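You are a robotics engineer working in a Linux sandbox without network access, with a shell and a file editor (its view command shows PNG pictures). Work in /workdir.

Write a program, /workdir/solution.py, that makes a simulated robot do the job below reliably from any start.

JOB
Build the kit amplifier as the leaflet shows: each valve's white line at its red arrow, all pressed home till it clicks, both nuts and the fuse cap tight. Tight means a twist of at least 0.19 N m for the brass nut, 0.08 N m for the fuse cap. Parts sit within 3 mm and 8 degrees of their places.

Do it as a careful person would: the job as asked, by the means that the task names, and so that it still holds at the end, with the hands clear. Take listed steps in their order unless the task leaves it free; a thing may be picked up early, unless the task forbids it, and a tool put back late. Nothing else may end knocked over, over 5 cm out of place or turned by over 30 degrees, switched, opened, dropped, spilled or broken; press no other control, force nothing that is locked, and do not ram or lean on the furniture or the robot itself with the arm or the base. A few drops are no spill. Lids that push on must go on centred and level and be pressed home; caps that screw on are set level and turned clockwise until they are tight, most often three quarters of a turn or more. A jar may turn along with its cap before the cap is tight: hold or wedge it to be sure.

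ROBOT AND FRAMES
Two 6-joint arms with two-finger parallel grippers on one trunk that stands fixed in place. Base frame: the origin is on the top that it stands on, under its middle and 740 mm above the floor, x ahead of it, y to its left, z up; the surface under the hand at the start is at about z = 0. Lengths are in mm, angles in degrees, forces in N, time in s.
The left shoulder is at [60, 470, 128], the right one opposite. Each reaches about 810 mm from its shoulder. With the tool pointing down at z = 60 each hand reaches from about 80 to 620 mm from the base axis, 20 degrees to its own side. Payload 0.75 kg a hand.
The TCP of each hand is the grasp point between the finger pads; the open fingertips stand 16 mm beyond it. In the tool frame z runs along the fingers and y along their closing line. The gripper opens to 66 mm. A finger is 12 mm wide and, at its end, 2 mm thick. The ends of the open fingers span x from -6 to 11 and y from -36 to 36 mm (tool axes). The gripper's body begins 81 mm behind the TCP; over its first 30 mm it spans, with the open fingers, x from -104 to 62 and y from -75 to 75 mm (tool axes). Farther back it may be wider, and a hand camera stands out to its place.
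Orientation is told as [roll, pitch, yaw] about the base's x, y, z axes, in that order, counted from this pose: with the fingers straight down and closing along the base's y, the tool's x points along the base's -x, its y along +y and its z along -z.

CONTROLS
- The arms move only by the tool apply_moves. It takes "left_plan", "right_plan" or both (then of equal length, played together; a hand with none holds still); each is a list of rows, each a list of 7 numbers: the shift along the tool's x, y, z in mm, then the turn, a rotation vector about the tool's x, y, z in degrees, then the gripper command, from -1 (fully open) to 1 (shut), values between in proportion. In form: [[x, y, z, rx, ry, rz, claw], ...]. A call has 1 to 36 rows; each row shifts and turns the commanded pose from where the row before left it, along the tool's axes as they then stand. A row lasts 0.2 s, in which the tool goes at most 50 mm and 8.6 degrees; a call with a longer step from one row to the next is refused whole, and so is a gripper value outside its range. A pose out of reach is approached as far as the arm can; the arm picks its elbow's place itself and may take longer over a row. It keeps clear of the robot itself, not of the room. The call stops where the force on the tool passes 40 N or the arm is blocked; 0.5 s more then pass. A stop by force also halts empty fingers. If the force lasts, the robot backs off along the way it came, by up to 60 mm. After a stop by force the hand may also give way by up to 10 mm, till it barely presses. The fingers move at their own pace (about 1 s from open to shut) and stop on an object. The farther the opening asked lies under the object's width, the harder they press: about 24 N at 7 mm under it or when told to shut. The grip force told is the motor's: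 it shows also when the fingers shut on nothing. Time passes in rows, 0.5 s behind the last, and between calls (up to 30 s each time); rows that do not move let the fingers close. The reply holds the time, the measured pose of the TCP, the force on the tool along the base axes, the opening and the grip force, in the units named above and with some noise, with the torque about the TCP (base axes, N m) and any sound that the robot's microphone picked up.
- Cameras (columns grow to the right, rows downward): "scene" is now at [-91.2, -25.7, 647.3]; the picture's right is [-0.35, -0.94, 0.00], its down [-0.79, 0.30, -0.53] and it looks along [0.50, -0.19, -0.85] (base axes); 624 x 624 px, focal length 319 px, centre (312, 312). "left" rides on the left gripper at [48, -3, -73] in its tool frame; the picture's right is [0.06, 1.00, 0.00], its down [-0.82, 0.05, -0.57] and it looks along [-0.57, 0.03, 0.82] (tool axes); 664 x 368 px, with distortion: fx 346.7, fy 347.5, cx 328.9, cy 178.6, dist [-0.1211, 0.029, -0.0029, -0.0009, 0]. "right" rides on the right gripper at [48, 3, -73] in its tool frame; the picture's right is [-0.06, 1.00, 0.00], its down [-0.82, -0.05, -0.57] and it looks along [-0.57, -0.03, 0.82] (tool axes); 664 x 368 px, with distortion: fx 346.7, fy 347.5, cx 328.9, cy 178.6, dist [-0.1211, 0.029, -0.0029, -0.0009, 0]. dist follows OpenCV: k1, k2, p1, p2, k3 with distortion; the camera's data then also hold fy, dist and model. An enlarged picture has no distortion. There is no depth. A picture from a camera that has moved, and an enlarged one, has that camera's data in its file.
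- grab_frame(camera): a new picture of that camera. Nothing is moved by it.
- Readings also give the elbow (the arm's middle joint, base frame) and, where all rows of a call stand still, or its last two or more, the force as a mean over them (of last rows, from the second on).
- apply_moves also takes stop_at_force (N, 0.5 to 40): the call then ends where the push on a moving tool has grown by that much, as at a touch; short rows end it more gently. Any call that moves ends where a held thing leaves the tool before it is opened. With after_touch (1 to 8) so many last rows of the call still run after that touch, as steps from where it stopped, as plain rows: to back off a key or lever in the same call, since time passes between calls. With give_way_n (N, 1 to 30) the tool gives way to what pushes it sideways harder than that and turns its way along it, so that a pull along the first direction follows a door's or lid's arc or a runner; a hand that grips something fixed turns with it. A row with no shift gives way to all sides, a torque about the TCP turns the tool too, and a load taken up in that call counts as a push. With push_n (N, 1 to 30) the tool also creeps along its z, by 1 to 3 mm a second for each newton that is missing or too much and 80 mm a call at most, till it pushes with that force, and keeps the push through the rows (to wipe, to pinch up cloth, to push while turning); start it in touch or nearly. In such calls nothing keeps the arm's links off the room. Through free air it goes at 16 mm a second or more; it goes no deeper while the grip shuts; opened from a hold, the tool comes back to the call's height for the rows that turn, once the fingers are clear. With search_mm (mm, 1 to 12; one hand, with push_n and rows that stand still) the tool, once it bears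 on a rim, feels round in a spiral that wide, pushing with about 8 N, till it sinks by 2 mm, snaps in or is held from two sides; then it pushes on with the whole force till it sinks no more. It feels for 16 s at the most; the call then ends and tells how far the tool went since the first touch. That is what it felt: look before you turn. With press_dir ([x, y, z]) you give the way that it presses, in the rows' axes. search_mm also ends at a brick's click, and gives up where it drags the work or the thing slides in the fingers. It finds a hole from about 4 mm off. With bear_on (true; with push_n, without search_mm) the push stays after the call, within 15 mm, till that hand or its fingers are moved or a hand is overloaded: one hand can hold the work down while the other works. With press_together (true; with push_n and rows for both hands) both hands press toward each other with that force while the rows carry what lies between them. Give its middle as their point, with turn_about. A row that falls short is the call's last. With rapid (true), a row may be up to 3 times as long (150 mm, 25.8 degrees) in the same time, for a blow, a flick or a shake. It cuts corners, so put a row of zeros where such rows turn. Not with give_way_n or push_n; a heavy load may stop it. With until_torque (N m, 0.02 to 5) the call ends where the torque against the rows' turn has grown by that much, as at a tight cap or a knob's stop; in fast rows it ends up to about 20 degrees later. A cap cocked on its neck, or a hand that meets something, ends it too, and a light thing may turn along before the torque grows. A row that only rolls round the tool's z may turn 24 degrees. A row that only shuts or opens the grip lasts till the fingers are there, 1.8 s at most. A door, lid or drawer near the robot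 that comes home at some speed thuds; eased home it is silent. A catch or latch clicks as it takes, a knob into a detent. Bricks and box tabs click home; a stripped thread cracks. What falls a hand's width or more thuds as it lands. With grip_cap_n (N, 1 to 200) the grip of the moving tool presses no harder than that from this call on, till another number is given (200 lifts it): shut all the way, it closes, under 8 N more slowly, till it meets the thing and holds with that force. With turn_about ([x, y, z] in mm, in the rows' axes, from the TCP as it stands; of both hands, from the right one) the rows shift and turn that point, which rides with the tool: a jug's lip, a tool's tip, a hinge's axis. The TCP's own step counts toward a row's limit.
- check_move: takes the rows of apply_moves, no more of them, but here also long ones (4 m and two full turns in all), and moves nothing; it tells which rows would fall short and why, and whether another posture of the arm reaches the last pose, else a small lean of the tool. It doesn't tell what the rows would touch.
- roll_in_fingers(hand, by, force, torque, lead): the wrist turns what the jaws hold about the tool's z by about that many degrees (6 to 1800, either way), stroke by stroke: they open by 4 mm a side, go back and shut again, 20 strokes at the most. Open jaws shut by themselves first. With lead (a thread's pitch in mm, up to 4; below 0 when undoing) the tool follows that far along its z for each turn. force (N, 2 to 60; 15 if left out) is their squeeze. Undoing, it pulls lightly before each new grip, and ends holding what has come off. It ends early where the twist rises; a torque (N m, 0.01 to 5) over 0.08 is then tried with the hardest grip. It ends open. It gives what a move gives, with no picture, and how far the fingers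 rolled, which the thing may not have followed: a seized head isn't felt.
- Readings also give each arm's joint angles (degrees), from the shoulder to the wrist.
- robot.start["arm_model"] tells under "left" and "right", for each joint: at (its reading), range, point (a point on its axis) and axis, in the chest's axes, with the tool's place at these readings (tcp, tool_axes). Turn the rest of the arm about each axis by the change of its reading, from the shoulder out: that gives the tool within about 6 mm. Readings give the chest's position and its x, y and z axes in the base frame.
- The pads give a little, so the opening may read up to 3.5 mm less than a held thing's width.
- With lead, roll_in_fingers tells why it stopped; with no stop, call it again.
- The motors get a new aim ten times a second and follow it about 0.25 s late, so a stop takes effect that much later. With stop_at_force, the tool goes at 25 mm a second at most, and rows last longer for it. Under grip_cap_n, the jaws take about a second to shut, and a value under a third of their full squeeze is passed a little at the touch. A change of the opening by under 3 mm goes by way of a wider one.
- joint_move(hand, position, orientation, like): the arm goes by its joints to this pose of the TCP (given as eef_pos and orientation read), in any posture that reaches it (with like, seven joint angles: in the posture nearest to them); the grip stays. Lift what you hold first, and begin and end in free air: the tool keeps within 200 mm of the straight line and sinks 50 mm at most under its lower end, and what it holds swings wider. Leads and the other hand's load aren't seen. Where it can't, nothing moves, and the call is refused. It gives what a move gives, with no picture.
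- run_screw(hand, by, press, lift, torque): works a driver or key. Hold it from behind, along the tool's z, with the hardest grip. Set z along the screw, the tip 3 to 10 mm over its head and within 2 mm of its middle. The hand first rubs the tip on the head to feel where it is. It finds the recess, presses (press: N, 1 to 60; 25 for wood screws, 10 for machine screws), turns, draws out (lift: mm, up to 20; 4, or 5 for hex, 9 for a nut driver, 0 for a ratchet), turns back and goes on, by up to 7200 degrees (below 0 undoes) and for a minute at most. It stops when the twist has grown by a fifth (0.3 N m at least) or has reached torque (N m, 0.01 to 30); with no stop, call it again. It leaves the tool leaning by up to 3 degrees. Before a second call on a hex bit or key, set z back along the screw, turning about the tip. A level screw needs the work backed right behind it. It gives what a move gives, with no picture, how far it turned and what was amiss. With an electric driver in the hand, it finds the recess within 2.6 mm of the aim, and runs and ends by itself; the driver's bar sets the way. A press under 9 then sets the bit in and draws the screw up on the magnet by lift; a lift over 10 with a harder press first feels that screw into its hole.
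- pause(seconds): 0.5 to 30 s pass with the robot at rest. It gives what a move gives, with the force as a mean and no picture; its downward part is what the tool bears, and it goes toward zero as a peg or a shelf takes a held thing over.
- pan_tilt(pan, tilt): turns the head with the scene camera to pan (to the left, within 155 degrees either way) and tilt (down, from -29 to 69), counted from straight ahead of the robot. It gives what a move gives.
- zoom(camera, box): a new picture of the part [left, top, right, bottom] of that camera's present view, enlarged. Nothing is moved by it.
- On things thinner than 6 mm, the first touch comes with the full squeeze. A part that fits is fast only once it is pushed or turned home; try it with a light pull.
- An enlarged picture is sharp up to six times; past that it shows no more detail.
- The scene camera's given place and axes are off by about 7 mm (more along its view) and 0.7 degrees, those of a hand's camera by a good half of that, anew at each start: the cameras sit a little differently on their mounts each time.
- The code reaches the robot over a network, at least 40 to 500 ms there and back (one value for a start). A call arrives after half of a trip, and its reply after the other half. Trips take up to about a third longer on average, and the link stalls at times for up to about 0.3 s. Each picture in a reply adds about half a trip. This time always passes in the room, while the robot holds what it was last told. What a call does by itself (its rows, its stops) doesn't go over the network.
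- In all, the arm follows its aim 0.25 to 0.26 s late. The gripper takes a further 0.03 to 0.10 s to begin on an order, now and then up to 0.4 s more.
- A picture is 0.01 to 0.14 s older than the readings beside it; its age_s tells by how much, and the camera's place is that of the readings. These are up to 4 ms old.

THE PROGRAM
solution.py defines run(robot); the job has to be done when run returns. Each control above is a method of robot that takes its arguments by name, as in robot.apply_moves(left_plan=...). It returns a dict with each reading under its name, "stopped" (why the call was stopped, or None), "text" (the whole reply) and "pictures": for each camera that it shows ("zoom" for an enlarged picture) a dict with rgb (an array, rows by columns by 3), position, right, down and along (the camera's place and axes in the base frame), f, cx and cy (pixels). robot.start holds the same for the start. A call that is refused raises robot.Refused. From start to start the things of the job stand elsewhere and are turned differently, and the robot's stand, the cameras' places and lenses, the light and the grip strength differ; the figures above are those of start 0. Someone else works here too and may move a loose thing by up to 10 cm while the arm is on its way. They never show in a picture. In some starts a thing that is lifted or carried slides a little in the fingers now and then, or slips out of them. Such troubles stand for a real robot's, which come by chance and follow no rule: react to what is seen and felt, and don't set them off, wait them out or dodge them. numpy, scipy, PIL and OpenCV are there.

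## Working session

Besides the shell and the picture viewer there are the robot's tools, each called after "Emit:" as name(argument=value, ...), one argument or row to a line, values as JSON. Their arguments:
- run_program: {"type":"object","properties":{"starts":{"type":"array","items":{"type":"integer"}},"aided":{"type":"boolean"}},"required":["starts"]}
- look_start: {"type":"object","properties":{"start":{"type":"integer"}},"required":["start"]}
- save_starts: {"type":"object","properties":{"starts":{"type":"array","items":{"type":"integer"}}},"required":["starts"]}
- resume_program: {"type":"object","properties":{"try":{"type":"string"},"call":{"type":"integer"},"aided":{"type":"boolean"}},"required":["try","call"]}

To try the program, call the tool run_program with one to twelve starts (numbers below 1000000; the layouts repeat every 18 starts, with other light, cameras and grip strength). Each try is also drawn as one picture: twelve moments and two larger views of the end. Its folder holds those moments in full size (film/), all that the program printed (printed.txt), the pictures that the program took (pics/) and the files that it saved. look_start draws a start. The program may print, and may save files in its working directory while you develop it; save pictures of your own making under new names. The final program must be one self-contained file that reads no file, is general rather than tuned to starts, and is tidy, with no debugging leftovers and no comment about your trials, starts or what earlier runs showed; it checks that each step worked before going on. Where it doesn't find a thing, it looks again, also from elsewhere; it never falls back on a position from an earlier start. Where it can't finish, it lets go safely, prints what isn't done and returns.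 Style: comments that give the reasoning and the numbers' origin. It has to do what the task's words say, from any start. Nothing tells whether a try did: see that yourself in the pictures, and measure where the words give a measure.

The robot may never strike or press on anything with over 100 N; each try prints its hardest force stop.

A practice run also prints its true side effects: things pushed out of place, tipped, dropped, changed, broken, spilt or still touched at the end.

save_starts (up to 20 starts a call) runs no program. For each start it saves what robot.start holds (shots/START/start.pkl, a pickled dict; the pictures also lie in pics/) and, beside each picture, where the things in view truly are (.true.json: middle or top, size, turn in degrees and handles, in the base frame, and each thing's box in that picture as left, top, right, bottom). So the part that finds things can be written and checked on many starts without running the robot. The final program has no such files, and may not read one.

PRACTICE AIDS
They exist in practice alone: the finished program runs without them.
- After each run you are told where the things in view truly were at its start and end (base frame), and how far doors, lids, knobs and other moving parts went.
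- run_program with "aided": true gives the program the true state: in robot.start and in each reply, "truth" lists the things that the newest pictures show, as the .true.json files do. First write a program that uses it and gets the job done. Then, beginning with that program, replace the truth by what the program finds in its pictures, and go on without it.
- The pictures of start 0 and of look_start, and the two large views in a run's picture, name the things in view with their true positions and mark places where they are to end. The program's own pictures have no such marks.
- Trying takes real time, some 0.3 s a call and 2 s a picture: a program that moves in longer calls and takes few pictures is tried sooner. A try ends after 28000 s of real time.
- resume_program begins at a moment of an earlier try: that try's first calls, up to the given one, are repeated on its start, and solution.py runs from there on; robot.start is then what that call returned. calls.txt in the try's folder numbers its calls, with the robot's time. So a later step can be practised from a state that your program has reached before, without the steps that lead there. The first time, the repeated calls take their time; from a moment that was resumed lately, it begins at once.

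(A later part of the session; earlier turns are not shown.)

```bash
cd /workdir && grep -E "stroke [0-9]+ q7|TIGHTEN" runs/018_start17/log.txt runs/018_start13/log.txt runs/018_start9/log.txt | cut -c11-190; grep -h "short" runs/017_start14/log.txt | head -3 | cut -c1-400; RAW=1 python3 dev/pv.py 018_start17 224 230 236 246
```

```text
tart17/log.txt: 155.1 #79 TIGHTEN fuse cap right span 270 open 40.0 tilt 0
tart17/log.txt: 164.3 #84     stroke 31 q7 -104 -> -92 M [0.1, -0.19, -0.1] F [-0.7, -0.2, -0.8] w 20.4 off [-0.3  0.2  1.4]
tart17/log.txt: 200.6 #110     stroke 31 q7 -104 -> -14 M [0.1, -0.13, -0.02] F [-1.6, -1.8, 0.3] w 20.6 off [ 0.3  0.3 -0.1]
tart17/log.txt: 217.4 #117     stroke 31 q7 -104 -> -14 M [-0.15, 0.18, -0.01] F [4.8, 4.0, 1.8] w 20.4 off [0.5 0.1 2.3]
tart17/log.txt: 231.3 #127     stroke 31 q7 -104 -> -104 M [0.03, -0.06, -0.1] F [-1.1, 0.1, -0.7] w 20.5 off [0.1 0.  1.6]
tart17/log.txt: 268.6 #153     stroke 31 q7 -104 -> -14 M [-0.08, 0.04, -0.01] F [0.7, 1.2, 1.5] w 20.3 off [0.2 0.3 0.7]
tart17/log.txt: 281.1 #162     stroke 31 q7 -104 -> -103 M [-0.08, 0.04, -0.11] F [0.5, 0.8, -0.1] w 20.2 off [ 0.2 -0.3  2.1]
tart17/log.txt: 318.1 #189     stroke 31 q7 -104 -> -14 M [0.07, 0.01, 0.02] F [1.1, 0.1, 0.2] w 20.3 off [0.4 0.2 0.9]
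tart17/log.txt: 362.0 #217     stroke 31 q7 -104 -> -14 M [0.24, -0.07, 0.06] F [-0.2, -1.3, -0.1] w 20.2 off [ 0.3  0.  -0.8]
tart17/log.txt: 376.5 #223     stroke 31 q7 -104 -> -14 M [-0.01, 0.07, 0.0] F [3.7, 3.4, 0.7] w 20.3 off [0.3 0.1 0.9]
tart17/log.txt: 393.3 #229     stroke 31 q7 -104 -> -14 M [-0.13, 0.11, 0.2] F [-1.3, -3.0, 3.0] w 20.4 off [-1.9 -3.3  1.1]
tart17/log.txt: 402.2 #235     stroke 31 q7 -104 -> -102 M [-0.01, 0.05, -0.23] F [0.1, 1.0, 0.7] w 20.6 off [-0.3 -0.2  1. ]
tart17/log.txt: 412.9 #247     stroke 21 q7 -104 -> -104 M [0.03, -0.05, -0.08] F [0.0, 0.7, -0.6] w 20.5 off [-0.5  0.2 -0.7]
tart13/log.txt: 168.5 #85 TIGHTEN fuse cap right span 270 open 40.0 tilt 0
tart13/log.txt: 183.0 #92     stroke 31 q7 -112 -> -108 M [-0.08, 0.06, -0.14] F [0.0, 0.8, 2.2] w 20.9 off [-0.6  0.3  0.9]
tart13/log.txt: 214.5 #118     stroke 31 q7 -112 -> -111 M [-0.09, 0.03, -0.13] F [-0.5, 0.4, 1.9] w 20.9 off [-0.8  0.4  0.8]
tart13/log.txt: 254.9 #146     stroke 31 q7 -111 -> -22 M [0.07, -0.16, 0.12] F [-0.9, -0.2, 0.7] w 21.1 off [-0.8  0.6  0.8]
tart13/log.txt: 273.8 #154     stroke 31 q7 -112 -> -22 M [-0.2, 0.06, -0.07] F [-1.7, -0.4, 4.0] w 20.5 off [-0.8 -0.1  1.3]
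tart13/log.txt: 288.7 #164     stroke 31 q7 -112 -> -106 M [-0.05, 0.07, -0.14] F [-0.6, 0.4, 1.9] w 20.8 off [0.2 0.1 0.9]
tart13/log.txt: 321.6 #191     stroke 31 q7 -112 -> -111 M [-0.01, 0.05, -0.14] F [0.3, 0.9, 0.4] w 20.6 off [-0.1  0.2  1.2]
tart13/log.txt: 365.4 #217     stroke 31 q7 -112 -> -22 M [-0.05, -0.12, -0.06] F [-0.7, 0.5, 0.7] w 20.7 off [-0.7 -0.3  0.7]
tart13/log.txt: 380.4 #223     stroke 31 q7 -111 -> -22 M [-0.01, -0.05, 0.06] F [-0.2, -0.1, 0.6] w 20.8 off [-0.8 -0.2  0.4]
tart13/log.txt: 397.3 #231     stroke 31 q7 -112 -> -80 M [0.01, -0.07, -0.15] F [0.4, 0.1, 0.2] w 20.6 off [-0.4 -0.   1.8]
tart13/log.txt: 435.6 #257     stroke 31 q7 -112 -> -22 M [-0.13, -0.21, 0.17] F [-1.2, -1.0, 1.7] w 20.8 off [-1.  -0.5  0.7]
tart13/log.txt: 464.9 #269     stroke 31 q7 -112 -> -22 M [-0.02, -0.03, 0.22] F [-0.8, -2.9, 0.5] w 20.6 off [-0.9 -1.2  0.1]
tart13/log.txt: 477.5 #276     stroke 31 q7 -112 -> -85 M [-0.04, 0.07, -0.18] F [0.8, -0.1, 0.6] w 20.4 off [ 0.3 -0.2  1. ]
tart13/log.txt: 494.2 #288     stroke 21 q7 -112 -> -91 M [-0.03, 0.06, -0.1] F [0.4, 0.4, -0.1] w 20.3 off [-0.6  0.2  0.2]
tart9/log.txt: 199.0 #95 TIGHTEN brass nut right span 270 open 43.0 tilt 0
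tart9/log.txt: 210.8 #101     stroke 19 q7 -103 -> -100 M [-0.19, 0.16, -0.11] F [1.2, 2.1, 2.6] w 24.5 off [-0.5  0.8  0.7]
tart9/log.txt: 253.4 #127     stroke 19 q7 -103 -> 167 M [0.11, -0.09, 0.12] F [0.0, -1.9, -0.3] w 24.6 off [-0.1  0.7  0.5]
tart9/log.txt: 279.6 #138     stroke 19 q7 -103 -> 167 M [-0.13, 0.03, 0.11] F [2.2, 1.7, -0.1] w 24.6 off [-0.   0.7 -0.2]
tart9/log.txt: 299.0 #144     stroke 19 q7 -103 -> 166 M [-0.12, -0.02, 0.15] F [1.9, 2.3, -0.5] w 24.5 off [-0.4  0.5  1. ]
tart9/log.txt: 320.7 #151     stroke 19 q7 -103 -> 167 M [0.16, -0.21, 0.08] F [2.3, 2.5, -0.7] w 23.2 off [0.9 2.2 1.4]
tart9/log.txt: 351.0 #161     stroke 19 q7 -103 -> 166 M [-0.11, -0.05, 0.12] F [0.1, 0.6, -0.9] w 22.8 off [0.2 0.7 0.2]
tart9/log.txt: 371.7 #168     stroke 19 q7 -103 -> 167 M [-0.13, 0.02, 0.03] F [0.7, 0.9, 0.3] w 23.1 off [-0.   1.1  0.6]
tart9/log.txt: 392.3 #174     stroke 19 q7 -103 -> 167 M [-0.14, 0.07, 0.11] F [2.2, 2.7, -0.2] w 23.1 off [0.6 1.6 0.3]
tart9/log.txt: 405.9 #181     stroke 31 q7 -103 -> -100 M [-0.12, 0.08, -0.12] F [1.0, 1.3, 2.3] w 22.8 off [ 0.3  0.5 -0. ]
tart9/log.txt: 452.1 #211     stroke 31 q7 -103 -> -13 M [-0.05, 0.15, 0.02] F [2.7, 0.1, 2.6] w 24.5 off [-0.4 -0.1  1.2]
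tart9/log.txt: 470.8 #218     stroke 31 q7 -103 -> -13 M [-0.07, -0.16, 0.14] F [1.7, 1.0, 0.4] w 24.5 off [-0.1  0.8  1.3]
tart9/log.txt: 480.1 #224     stroke 31 q7 -103 -> -102 M [-0.06, 0.08, -0.12] F [2.6, 2.5, 2.0] w 24.5 off [-0.   0.5  0.8]
tart9/log.txt: 520.8 #250     stroke 31 q7 -103 -> -48 M [-0.05, 0.05, -0.14] F [0.8, 2.2, 1.2] w 23.1 off [-0.1 -0.7  0.3]
tart9/log.txt: 537.6 #264     stroke 21 q7 -90 -> -90 M [-0.04, 0.16, -0.11] F [0.5, 1.5, 1.7] w 23.1 off [ 0.2  0.3 -0.6]
 130.8 #77       [apply_moves] right hand out of reach, approached as far as the arm can: row 20 (row 20: the arm would meet the robot's body; short by 15.0 mm and 0.0 degrees)
 132.7 #80       [apply_moves] right hand out of reach, approached as far as the arm can: row 1 (row 1: the arm would meet the robot's body; short by 9.0 mm and 0.0 degrees)
 133.5 #81       [apply_moves] right hand out of reach, approached as far as the arm can: row 1 (row 1: the arm would meet the robot's body; short by 14.0 mm and 8.0 degrees)
```

View /workdir/tmp/v.png

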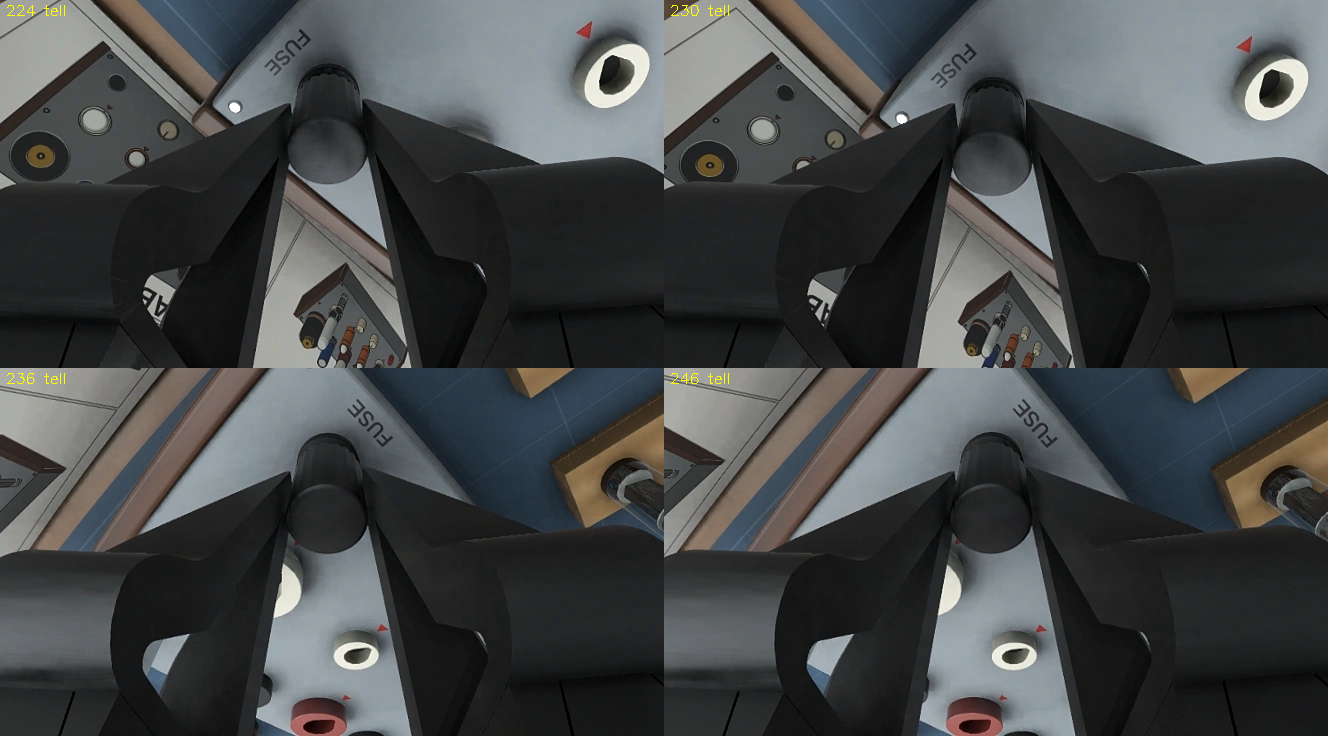

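```bash
cd /workdir
cat src/38_finding.py
```

```text
# ---------------------------------------------------------------------------------------------
# Finding things in a picture
# ---------------------------------------------------------------------------------------------

def seen_outline(shape, solids=()):
    """A shape's outline as Fit asks for it, less what the solids hide."""
    def outline(view, pose):
        rows = shape.outline(put(inverse(pose), view.eye))
        shown = unhidden(np.column_stack([put(pose, rows[:, :3]), rows]), view.eye, solids)
        return shown[:, 3:]
    return outline


def table_spots(view, zone, spacing, height=0.0):
    """Points of a grid over a zone (x, x, y, y) whose surroundings the view shows."""
    x, y = np.meshgrid(*[np.arange(low + spacing / 2, high + spacing / 2, spacing)
                         for low, high in (zone[:2], zone[2:])])
    spots = np.stack([x.ravel(), y.ravel(), 0 * x.ravel() + height], 1)
    around = spots[:, None] + arc(0, 0, 0, 0.4 * spacing, 6)[:, :3]
    return spots[view.shows(view.project(around)).any(1)]


def matches(edges, shape, attitudes, zone, spacing, least):
    """Poses of a shape that score at least so much, the best first.

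    An attitude is a pose but for its place on the table. Perspective changes the outline little
    within a cell of the grid, so there it is only slid about.
    """
    view, found = edges.view, []
    cells = table_spots(view, zone, spacing, put(attitudes[0], shape.middle)[2])
    cells = [cell for cell in cells if edges.busy(cell, 0.6 * spacing + shape.middle[2])]
    for attitude in attitudes:
        middle = put(attitude, shape.middle)
        for cell in cells:
            spot = np.array([*cell[:2], middle[2]])
            pose = shift(*(spot - middle)) @ attitude
            outline = shape.outline(put(inverse(pose), view.eye))
            score, offset = edges.best(moved(pose, outline[::len(outline) // 150 + 1]), 0.62 * spacing * view.scale(spot))
            if score > least:
                there = view.on_level(view.project(spot) + offset, middle[2])
                found.append((score, shift(*(there - spot)) @ pose))
    return [pose for _, pose in sorted(found, key=lambda entry: -entry[0])]


def distinct(poses, shape, count, apart, turned=180):
    """The first so many poses, less each that is much like one before it."""
    kept, middles, axes = [], np.zeros((0, 3)), np.zeros((0, 3))
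    for pose in poses:
        middle = put(pose, shape.middle)
        alike = (length(middles - middle) < apart) & (axes @ pose[:3, 2] >= np.cos(np.radians(turned)))
        if len(kept) < count and not alike.any():
            kept.append(pose)
            middles, axes = np.vstack([middles, middle]), np.vstack([axes, pose[:3, 2]])
    return kept


def likeness(views, shape, pose, solids=()):
    """How well the views show a shape at a pose: 0.5 to 0.9 if it is there, else under 0.45.

    That is its edges' mean score, less up to 0.4 for wrong colours. A glimpse counts less.
    """
    scores, misses = [], [0.0]
    for view in views:
        scores.append(agreement(view, moved(pose, seen_outline(shape, solids)(view, pose))))
        for points, colour in shape.painted(put(inverse(pose), view.eye)):
            pixels = view.project(unhidden(put(pose, points), view.eye, solids))
            pixels = pixels[view.shows(pixels)]
            if len(pixels) > 3:
                red, green, blue = np.log(view.sample(pixels, view.rgb) + 6.0).T
                tints = np.stack([red - green, blue - green, (red + green + blue) / 3], 1)
                off = abs(tints - np.clip(tints, *np.transpose(colour))) @ (1.5, 1.5, 0.4)
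                misses.append(np.percentile(off, 40))
                if colour in PLAIN:
                    misses.append(max(np.median(view.sample(pixels, view.slopes)) - 3, 0) / 15)
    scores = np.concatenate(scores)
    whole = len(shape.outline(put(inverse(pose), views[0].eye)))
    return scores.sum() / max(len(scores), 0.4 * whole, 25) - min(sum(misses), 0.4)


def find_furniture(views, shape, yaws, zone, others):
    """The pose of a large thing that stands flat, not where the others do; None if there is none."""
    def best(guesses):
        poses = [Fit(views, seen_outline(shape), guess, (8, 8, 0.01, 0.01, 0.01, 5), (8, 5, 3, 2)).pose
                 for guess in guesses]
        return max(((likeness(views, shape, pose), pose) for pose in poses), key=lambda entry: entry[0])

    edges = EdgeMap(views[0].without(others), max(3 * views[0].scale(300 * EX), 1.5))
    spacing = 100 - 0.5 * shape.middle[2]  # A tall thing's outline changes sooner with its place.
    guesses = matches(edges, shape, [turn(2, yaw) for yaw in yaws], zone, spacing, 0.03)[:20]
    if guesses:
        # Lines that run side by side can hold a fit in the wrong place, so it is shaken once.
        pose = best(guesses)[1]
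        score, pose = best([pose @ shift(x) @ turn(2, yaw) for x in (-6, 0, 6) for yaw in (-3, 0, 3)])
        if score > 0.55:
            return pose
    return None


def rested(kind, pose, eye, supports):
    """One picture tells distance poorly: slides a pose along the line of sight till it lies as
    low as it can without sinking into anything."""
    sight = unit(put(pose, kind.middle) - eye)
    poses = np.array([shift(*(far * sight)) @ pose for far in np.arange(-30, 30, 0.5)])
    sunk = np.maximum(-clearances(supports, poses, kind.points), 0)
    return poses[(poses[:, 2, 3] + 3 * sunk + 100 * (sunk > 4)).argmin()]


def tipped(kind):
    """Attitudes of a part that has fallen: flat, propped on something, or on its head."""
    attitudes = [turn(2, yaw) @ turn(1, tilt) for tilt in ((90, 65) if kind.height > 50 else (90,))
                 for yaw in np.arange(0, 360, 10 if kind.height > 30 else 20)]
    if kind in (TRANSFORMER, NUT, CAPACITOR, FUSE_CAP, KNOB):
        attitudes.append(turn(1, 180))
    return [lifted(pose, -put(pose, kind.points)[:, 2].min()) for pose in attitudes]


class Part:
    """A part, where it is, and whether its line or pointer is known to follow that pose."""

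    def __init__(self, kind, pose, score=0.0):
        self.kind, self.pose, self.score = kind, pose, score
        self.marked = self.laid_out = self.clicked = False
        self.place = self.seat = None

    @property
    def centre(self):
        return put(self.pose, self.kind.middle)

    @property
    def solid(self):
        return self.kind.solid(self.pose)

    @property
    def upright(self):
        return lean(self.pose) < 12

    def overlaps(self, other):
        return any(b.solid.gap(put(a.pose, a.kind.points * (0.5, 0.5, 1)))[12:-12].min() < -1
                   for a, b in ((self, other), (other, self)))


# How far a rough match may be off, along and about the part's own axes.
STANDING, FALLEN = (4, 4, 0.01, 0.01, 0.01, 0.01), (6, 6, 6, 8, 8, 0.01)


def in_the_way(solids, view, kind, pose):
    """The solids that may hide some of a part."""
    middle = put(pose, kind.middle)
    return [solid for solid in solids if solid.gap([middle])[0] > 0
            and (solid.low < np.maximum(middle + kind.height, view.eye)).all()
            and (solid.high > np.minimum(middle - kind.height, view.eye)).all()]


def sighting(views, kind, pose, spread, solids):
    """A part fitted to the views from a rough pose, and scored."""
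    hiding = in_the_way(solids, views[0], kind, pose)
    reaches = max(views[0].scale(pose[:3, 3]) / 1.7, 1) * np.array([4, 3, 2, 2])
    pose = Fit(views, seen_outline(kind, hiding), pose, spread, reaches).pose
    return Part(kind, pose, likeness(views, kind, pose, hiding))


def recognised(view, kind, pose, spread, solids, reach):
    """A part that should be within reach mm of a pose, fitted from there and from the best match."""
    middle, scale = put(pose, kind.middle), view.scale(put(pose, kind.middle))
    outline = seen_outline(kind, in_the_way(solids, view, kind, pose))(view, pose)
    guesses = [pose]
    if len(outline):
        offset = EdgeMap(view, 0.8 * scale).best(moved(pose, outline), reach * scale)[1]
        guesses.append(shift(*(view.on_level(view.project(middle) + offset, middle[2]) - middle)) @ pose)
    return max((sighting([view], kind, guess, spread, solids) for guess in guesses),
               key=lambda part: part.score)


def shaken(views, part, solids):
    """The best fit round about a fallen part's: its many like edges can hold a fit awry."""
    kind = part.kind
    for _ in range(2):
        about = part.pose @ shift(*kind.middle)
        shakes = np.vstack([np.diag([0, 0, 4, 6, 8, 0])[2:5] * sign for sign in (-1, 1)])
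        part = max([part] + [sighting(views, kind, about @ twist(x) @ shift(*-kind.middle), FALLEN,
                                      solids) for x in shakes], key=lambda part: part.score)
    return part


def find_parts(views, wanted, zone, supports, racks, known, level=0.0):
    """The parts that views show in a zone at a level, no more of a kind than wanted says.

    supports are the solids of the furniture, racks the racks with their poses, and known the
    parts that are accounted for. What stands clearly is taken first; the kinds that are still
    missing then are sought in every attitude, among the edges that nothing explains.
    """
    def standing(kind):
        poses = matches(edges, kind, [shift(z=level)], zone, spacing, 0.12)
        holes = [pose @ shift(0, y, z) for rack, pose in racks
                 for y, _, z, kinds in rack.holes if kind in kinds]
        parts = [sighting(views, kind, pose, STANDING, solids())
                 for pose in distinct(poses, kind, 10, 3)]
        return [part for part in parts if clearances(supports, [part.pose], kind.points) > -6] + [
            sighting(views, kind, pose, STANDING, solids()) for pose in holes
            if zone[0] < pose[0, 3] < zone[1] and zone[2] < pose[1, 3] < zone[3]]

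    def fallen(kind):
        poses = matches(edges, kind, [lifted(pose, level) for pose in tipped(kind)], zone,
                        2 * spacing, 0.05)
        parts = [sighting(views, kind, pose, FALLEN, solids()) for pose in distinct(poses, kind, 50, 6, 8)]
        for part in sorted(parts, key=lambda part: -part.score)[:5]:
            part = shaken(views, part, solids())
            if len(views) == 1:
                part.pose = rested(kind, part.pose, view.eye, supports)
            if clearances(supports, [part.pose], kind.points) > -4:
                yield part

    def merit(part):
        """Squat parts seldom fall over, and their few edges fit in many places."""
        doubt = 0.35 if part.kind is FUSE else 0.25 if part.kind.height < 50 else 0
        return part.score - doubt * (not part.upright)

    def take(parts, least):
        for part in sorted(parts, key=merit, reverse=True):
            kind = part.kind
            if (merit(part) > least and kind in missing()
                    and not any(part.overlaps(other) for other in known + found)):
                # Edges that a part just taken explains or hides no longer count for this one.
                hiding = in_the_way(solids(), view, kind, part.pose)
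                part.score = min(part.score, likeness(views, kind, part.pose, hiding) + 0.1)
                if merit(part) > least:
                    found.append(part)

    def missing():
        return [kind for kind in wanted if sum(part.kind is kind for part in found) < wanted[kind]]

    def solids():
        return supports + [part.solid for part in known + found]

    view, found = views[0], []
    ground = view.on_level(view.centre, level)
    scale, spacing = view.scale(ground), min(length(ground - view.eye) / 14, 45)
    view = view.without([solid for solid in supports if solid.high[2] > level + 20])
    edges = EdgeMap(view, 1.1 * scale)
    take([part for kind in missing() for part in standing(kind)], 0.6)
    if missing():
        edges = EdgeMap(view.without([part.solid for part in known + found]), 1.5 * scale)
        take([part for kind in missing() for part in standing(kind)], 0.52)
        take([part for kind in missing() for part in (*standing(kind), *fallen(kind))], 0.42)
    return found


# A valve's white line runs up its base: the base's radius, and the heights between which to look.
BASES = {RECTIFIER: (16.2, 13, 26), POWER_VALVE: (16.2, 13, 26), SMALL_VALVE: (10.5, 8, 11.3)}
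DEGREES = np.arange(360)


def ridges(view, rings, width):
    """For each degree round some rings, how much lighter it is than both its sides."""
    tone = np.median(view.sample(view.project(rings)).min(-1), 0)
    tone = np.mean([np.roll(tone, k) for k in range(-int(width / 4), int(width / 4) + 1)], 0)
    sides = np.roll(tone, int(width)), np.roll(tone, -int(width))
    return tone - np.maximum(*sides), tone - np.minimum(*sides)


def peak(values, near, span):
    """The middle of the hump of some values by degree that lies within a span of a degree."""
    around = near + np.arange(-span, span + 1)
    values = np.nan_to_num(values[around % 360])
    weights = np.maximum(values - 0.4 * values.max(), 0) + 1e-9
    return weights @ around / weights.sum()


def line_contrast(view, kind, pose):
    """How clearly a white line of 2.2 mm shows at each degree round a valve; NaN where unseen."""
    radius, low, high = BASES[kind]
    rings = np.array([moved(pose, arc(0, 0, z, radius, 360, -0.5, 359.5))[:, :3]
                      for z in np.linspace(low, high, 5)])
    facing = heading(put(inverse(pose), view.eye))
    seen = (abs(wrap(DEGREES - facing)) < 58) & view.shows(view.project(rings)).all(0)
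    return np.where(seen, ridges(view, rings, np.degrees(2.2 / radius))[0], np.nan)


def pointer_turn(view, pose):
    """How far a knob's black pointer lies from the +y of its pose; None if it doesn't show."""
    rings = np.array([moved(pose, arc(0, 0, KNOB.height, r, 360, -0.5, 359.5))[:, :3]
                      for r in np.linspace(6, 10, 5)])
    darkness = -ridges(view, rings, 18)[1]
    return wrap(peak(darkness, darkness.argmax(), 15) - 90) if darkness.max() > 25 else None


def agreed_line(contrasts):
    """The degree at which all views that have it in sight show a line (None if there is none),
    and whether two of them do. The line's contrast is 40 and more, the grain's under 10."""
    nearby = np.fmax.reduce([np.roll(contrasts, k, 1) for k in range(-4, 5)]) + 0 * contrasts
    least = np.nan_to_num(np.fmin.reduce(nearby))
    best = least.argmax()
    if least[best] < 14:
        return None, False
    seeing = contrasts[np.isfinite(contrasts[:, best])]
    return np.mean([peak(view, best, 14) for view in seeing]), len(seeing) > 1
```

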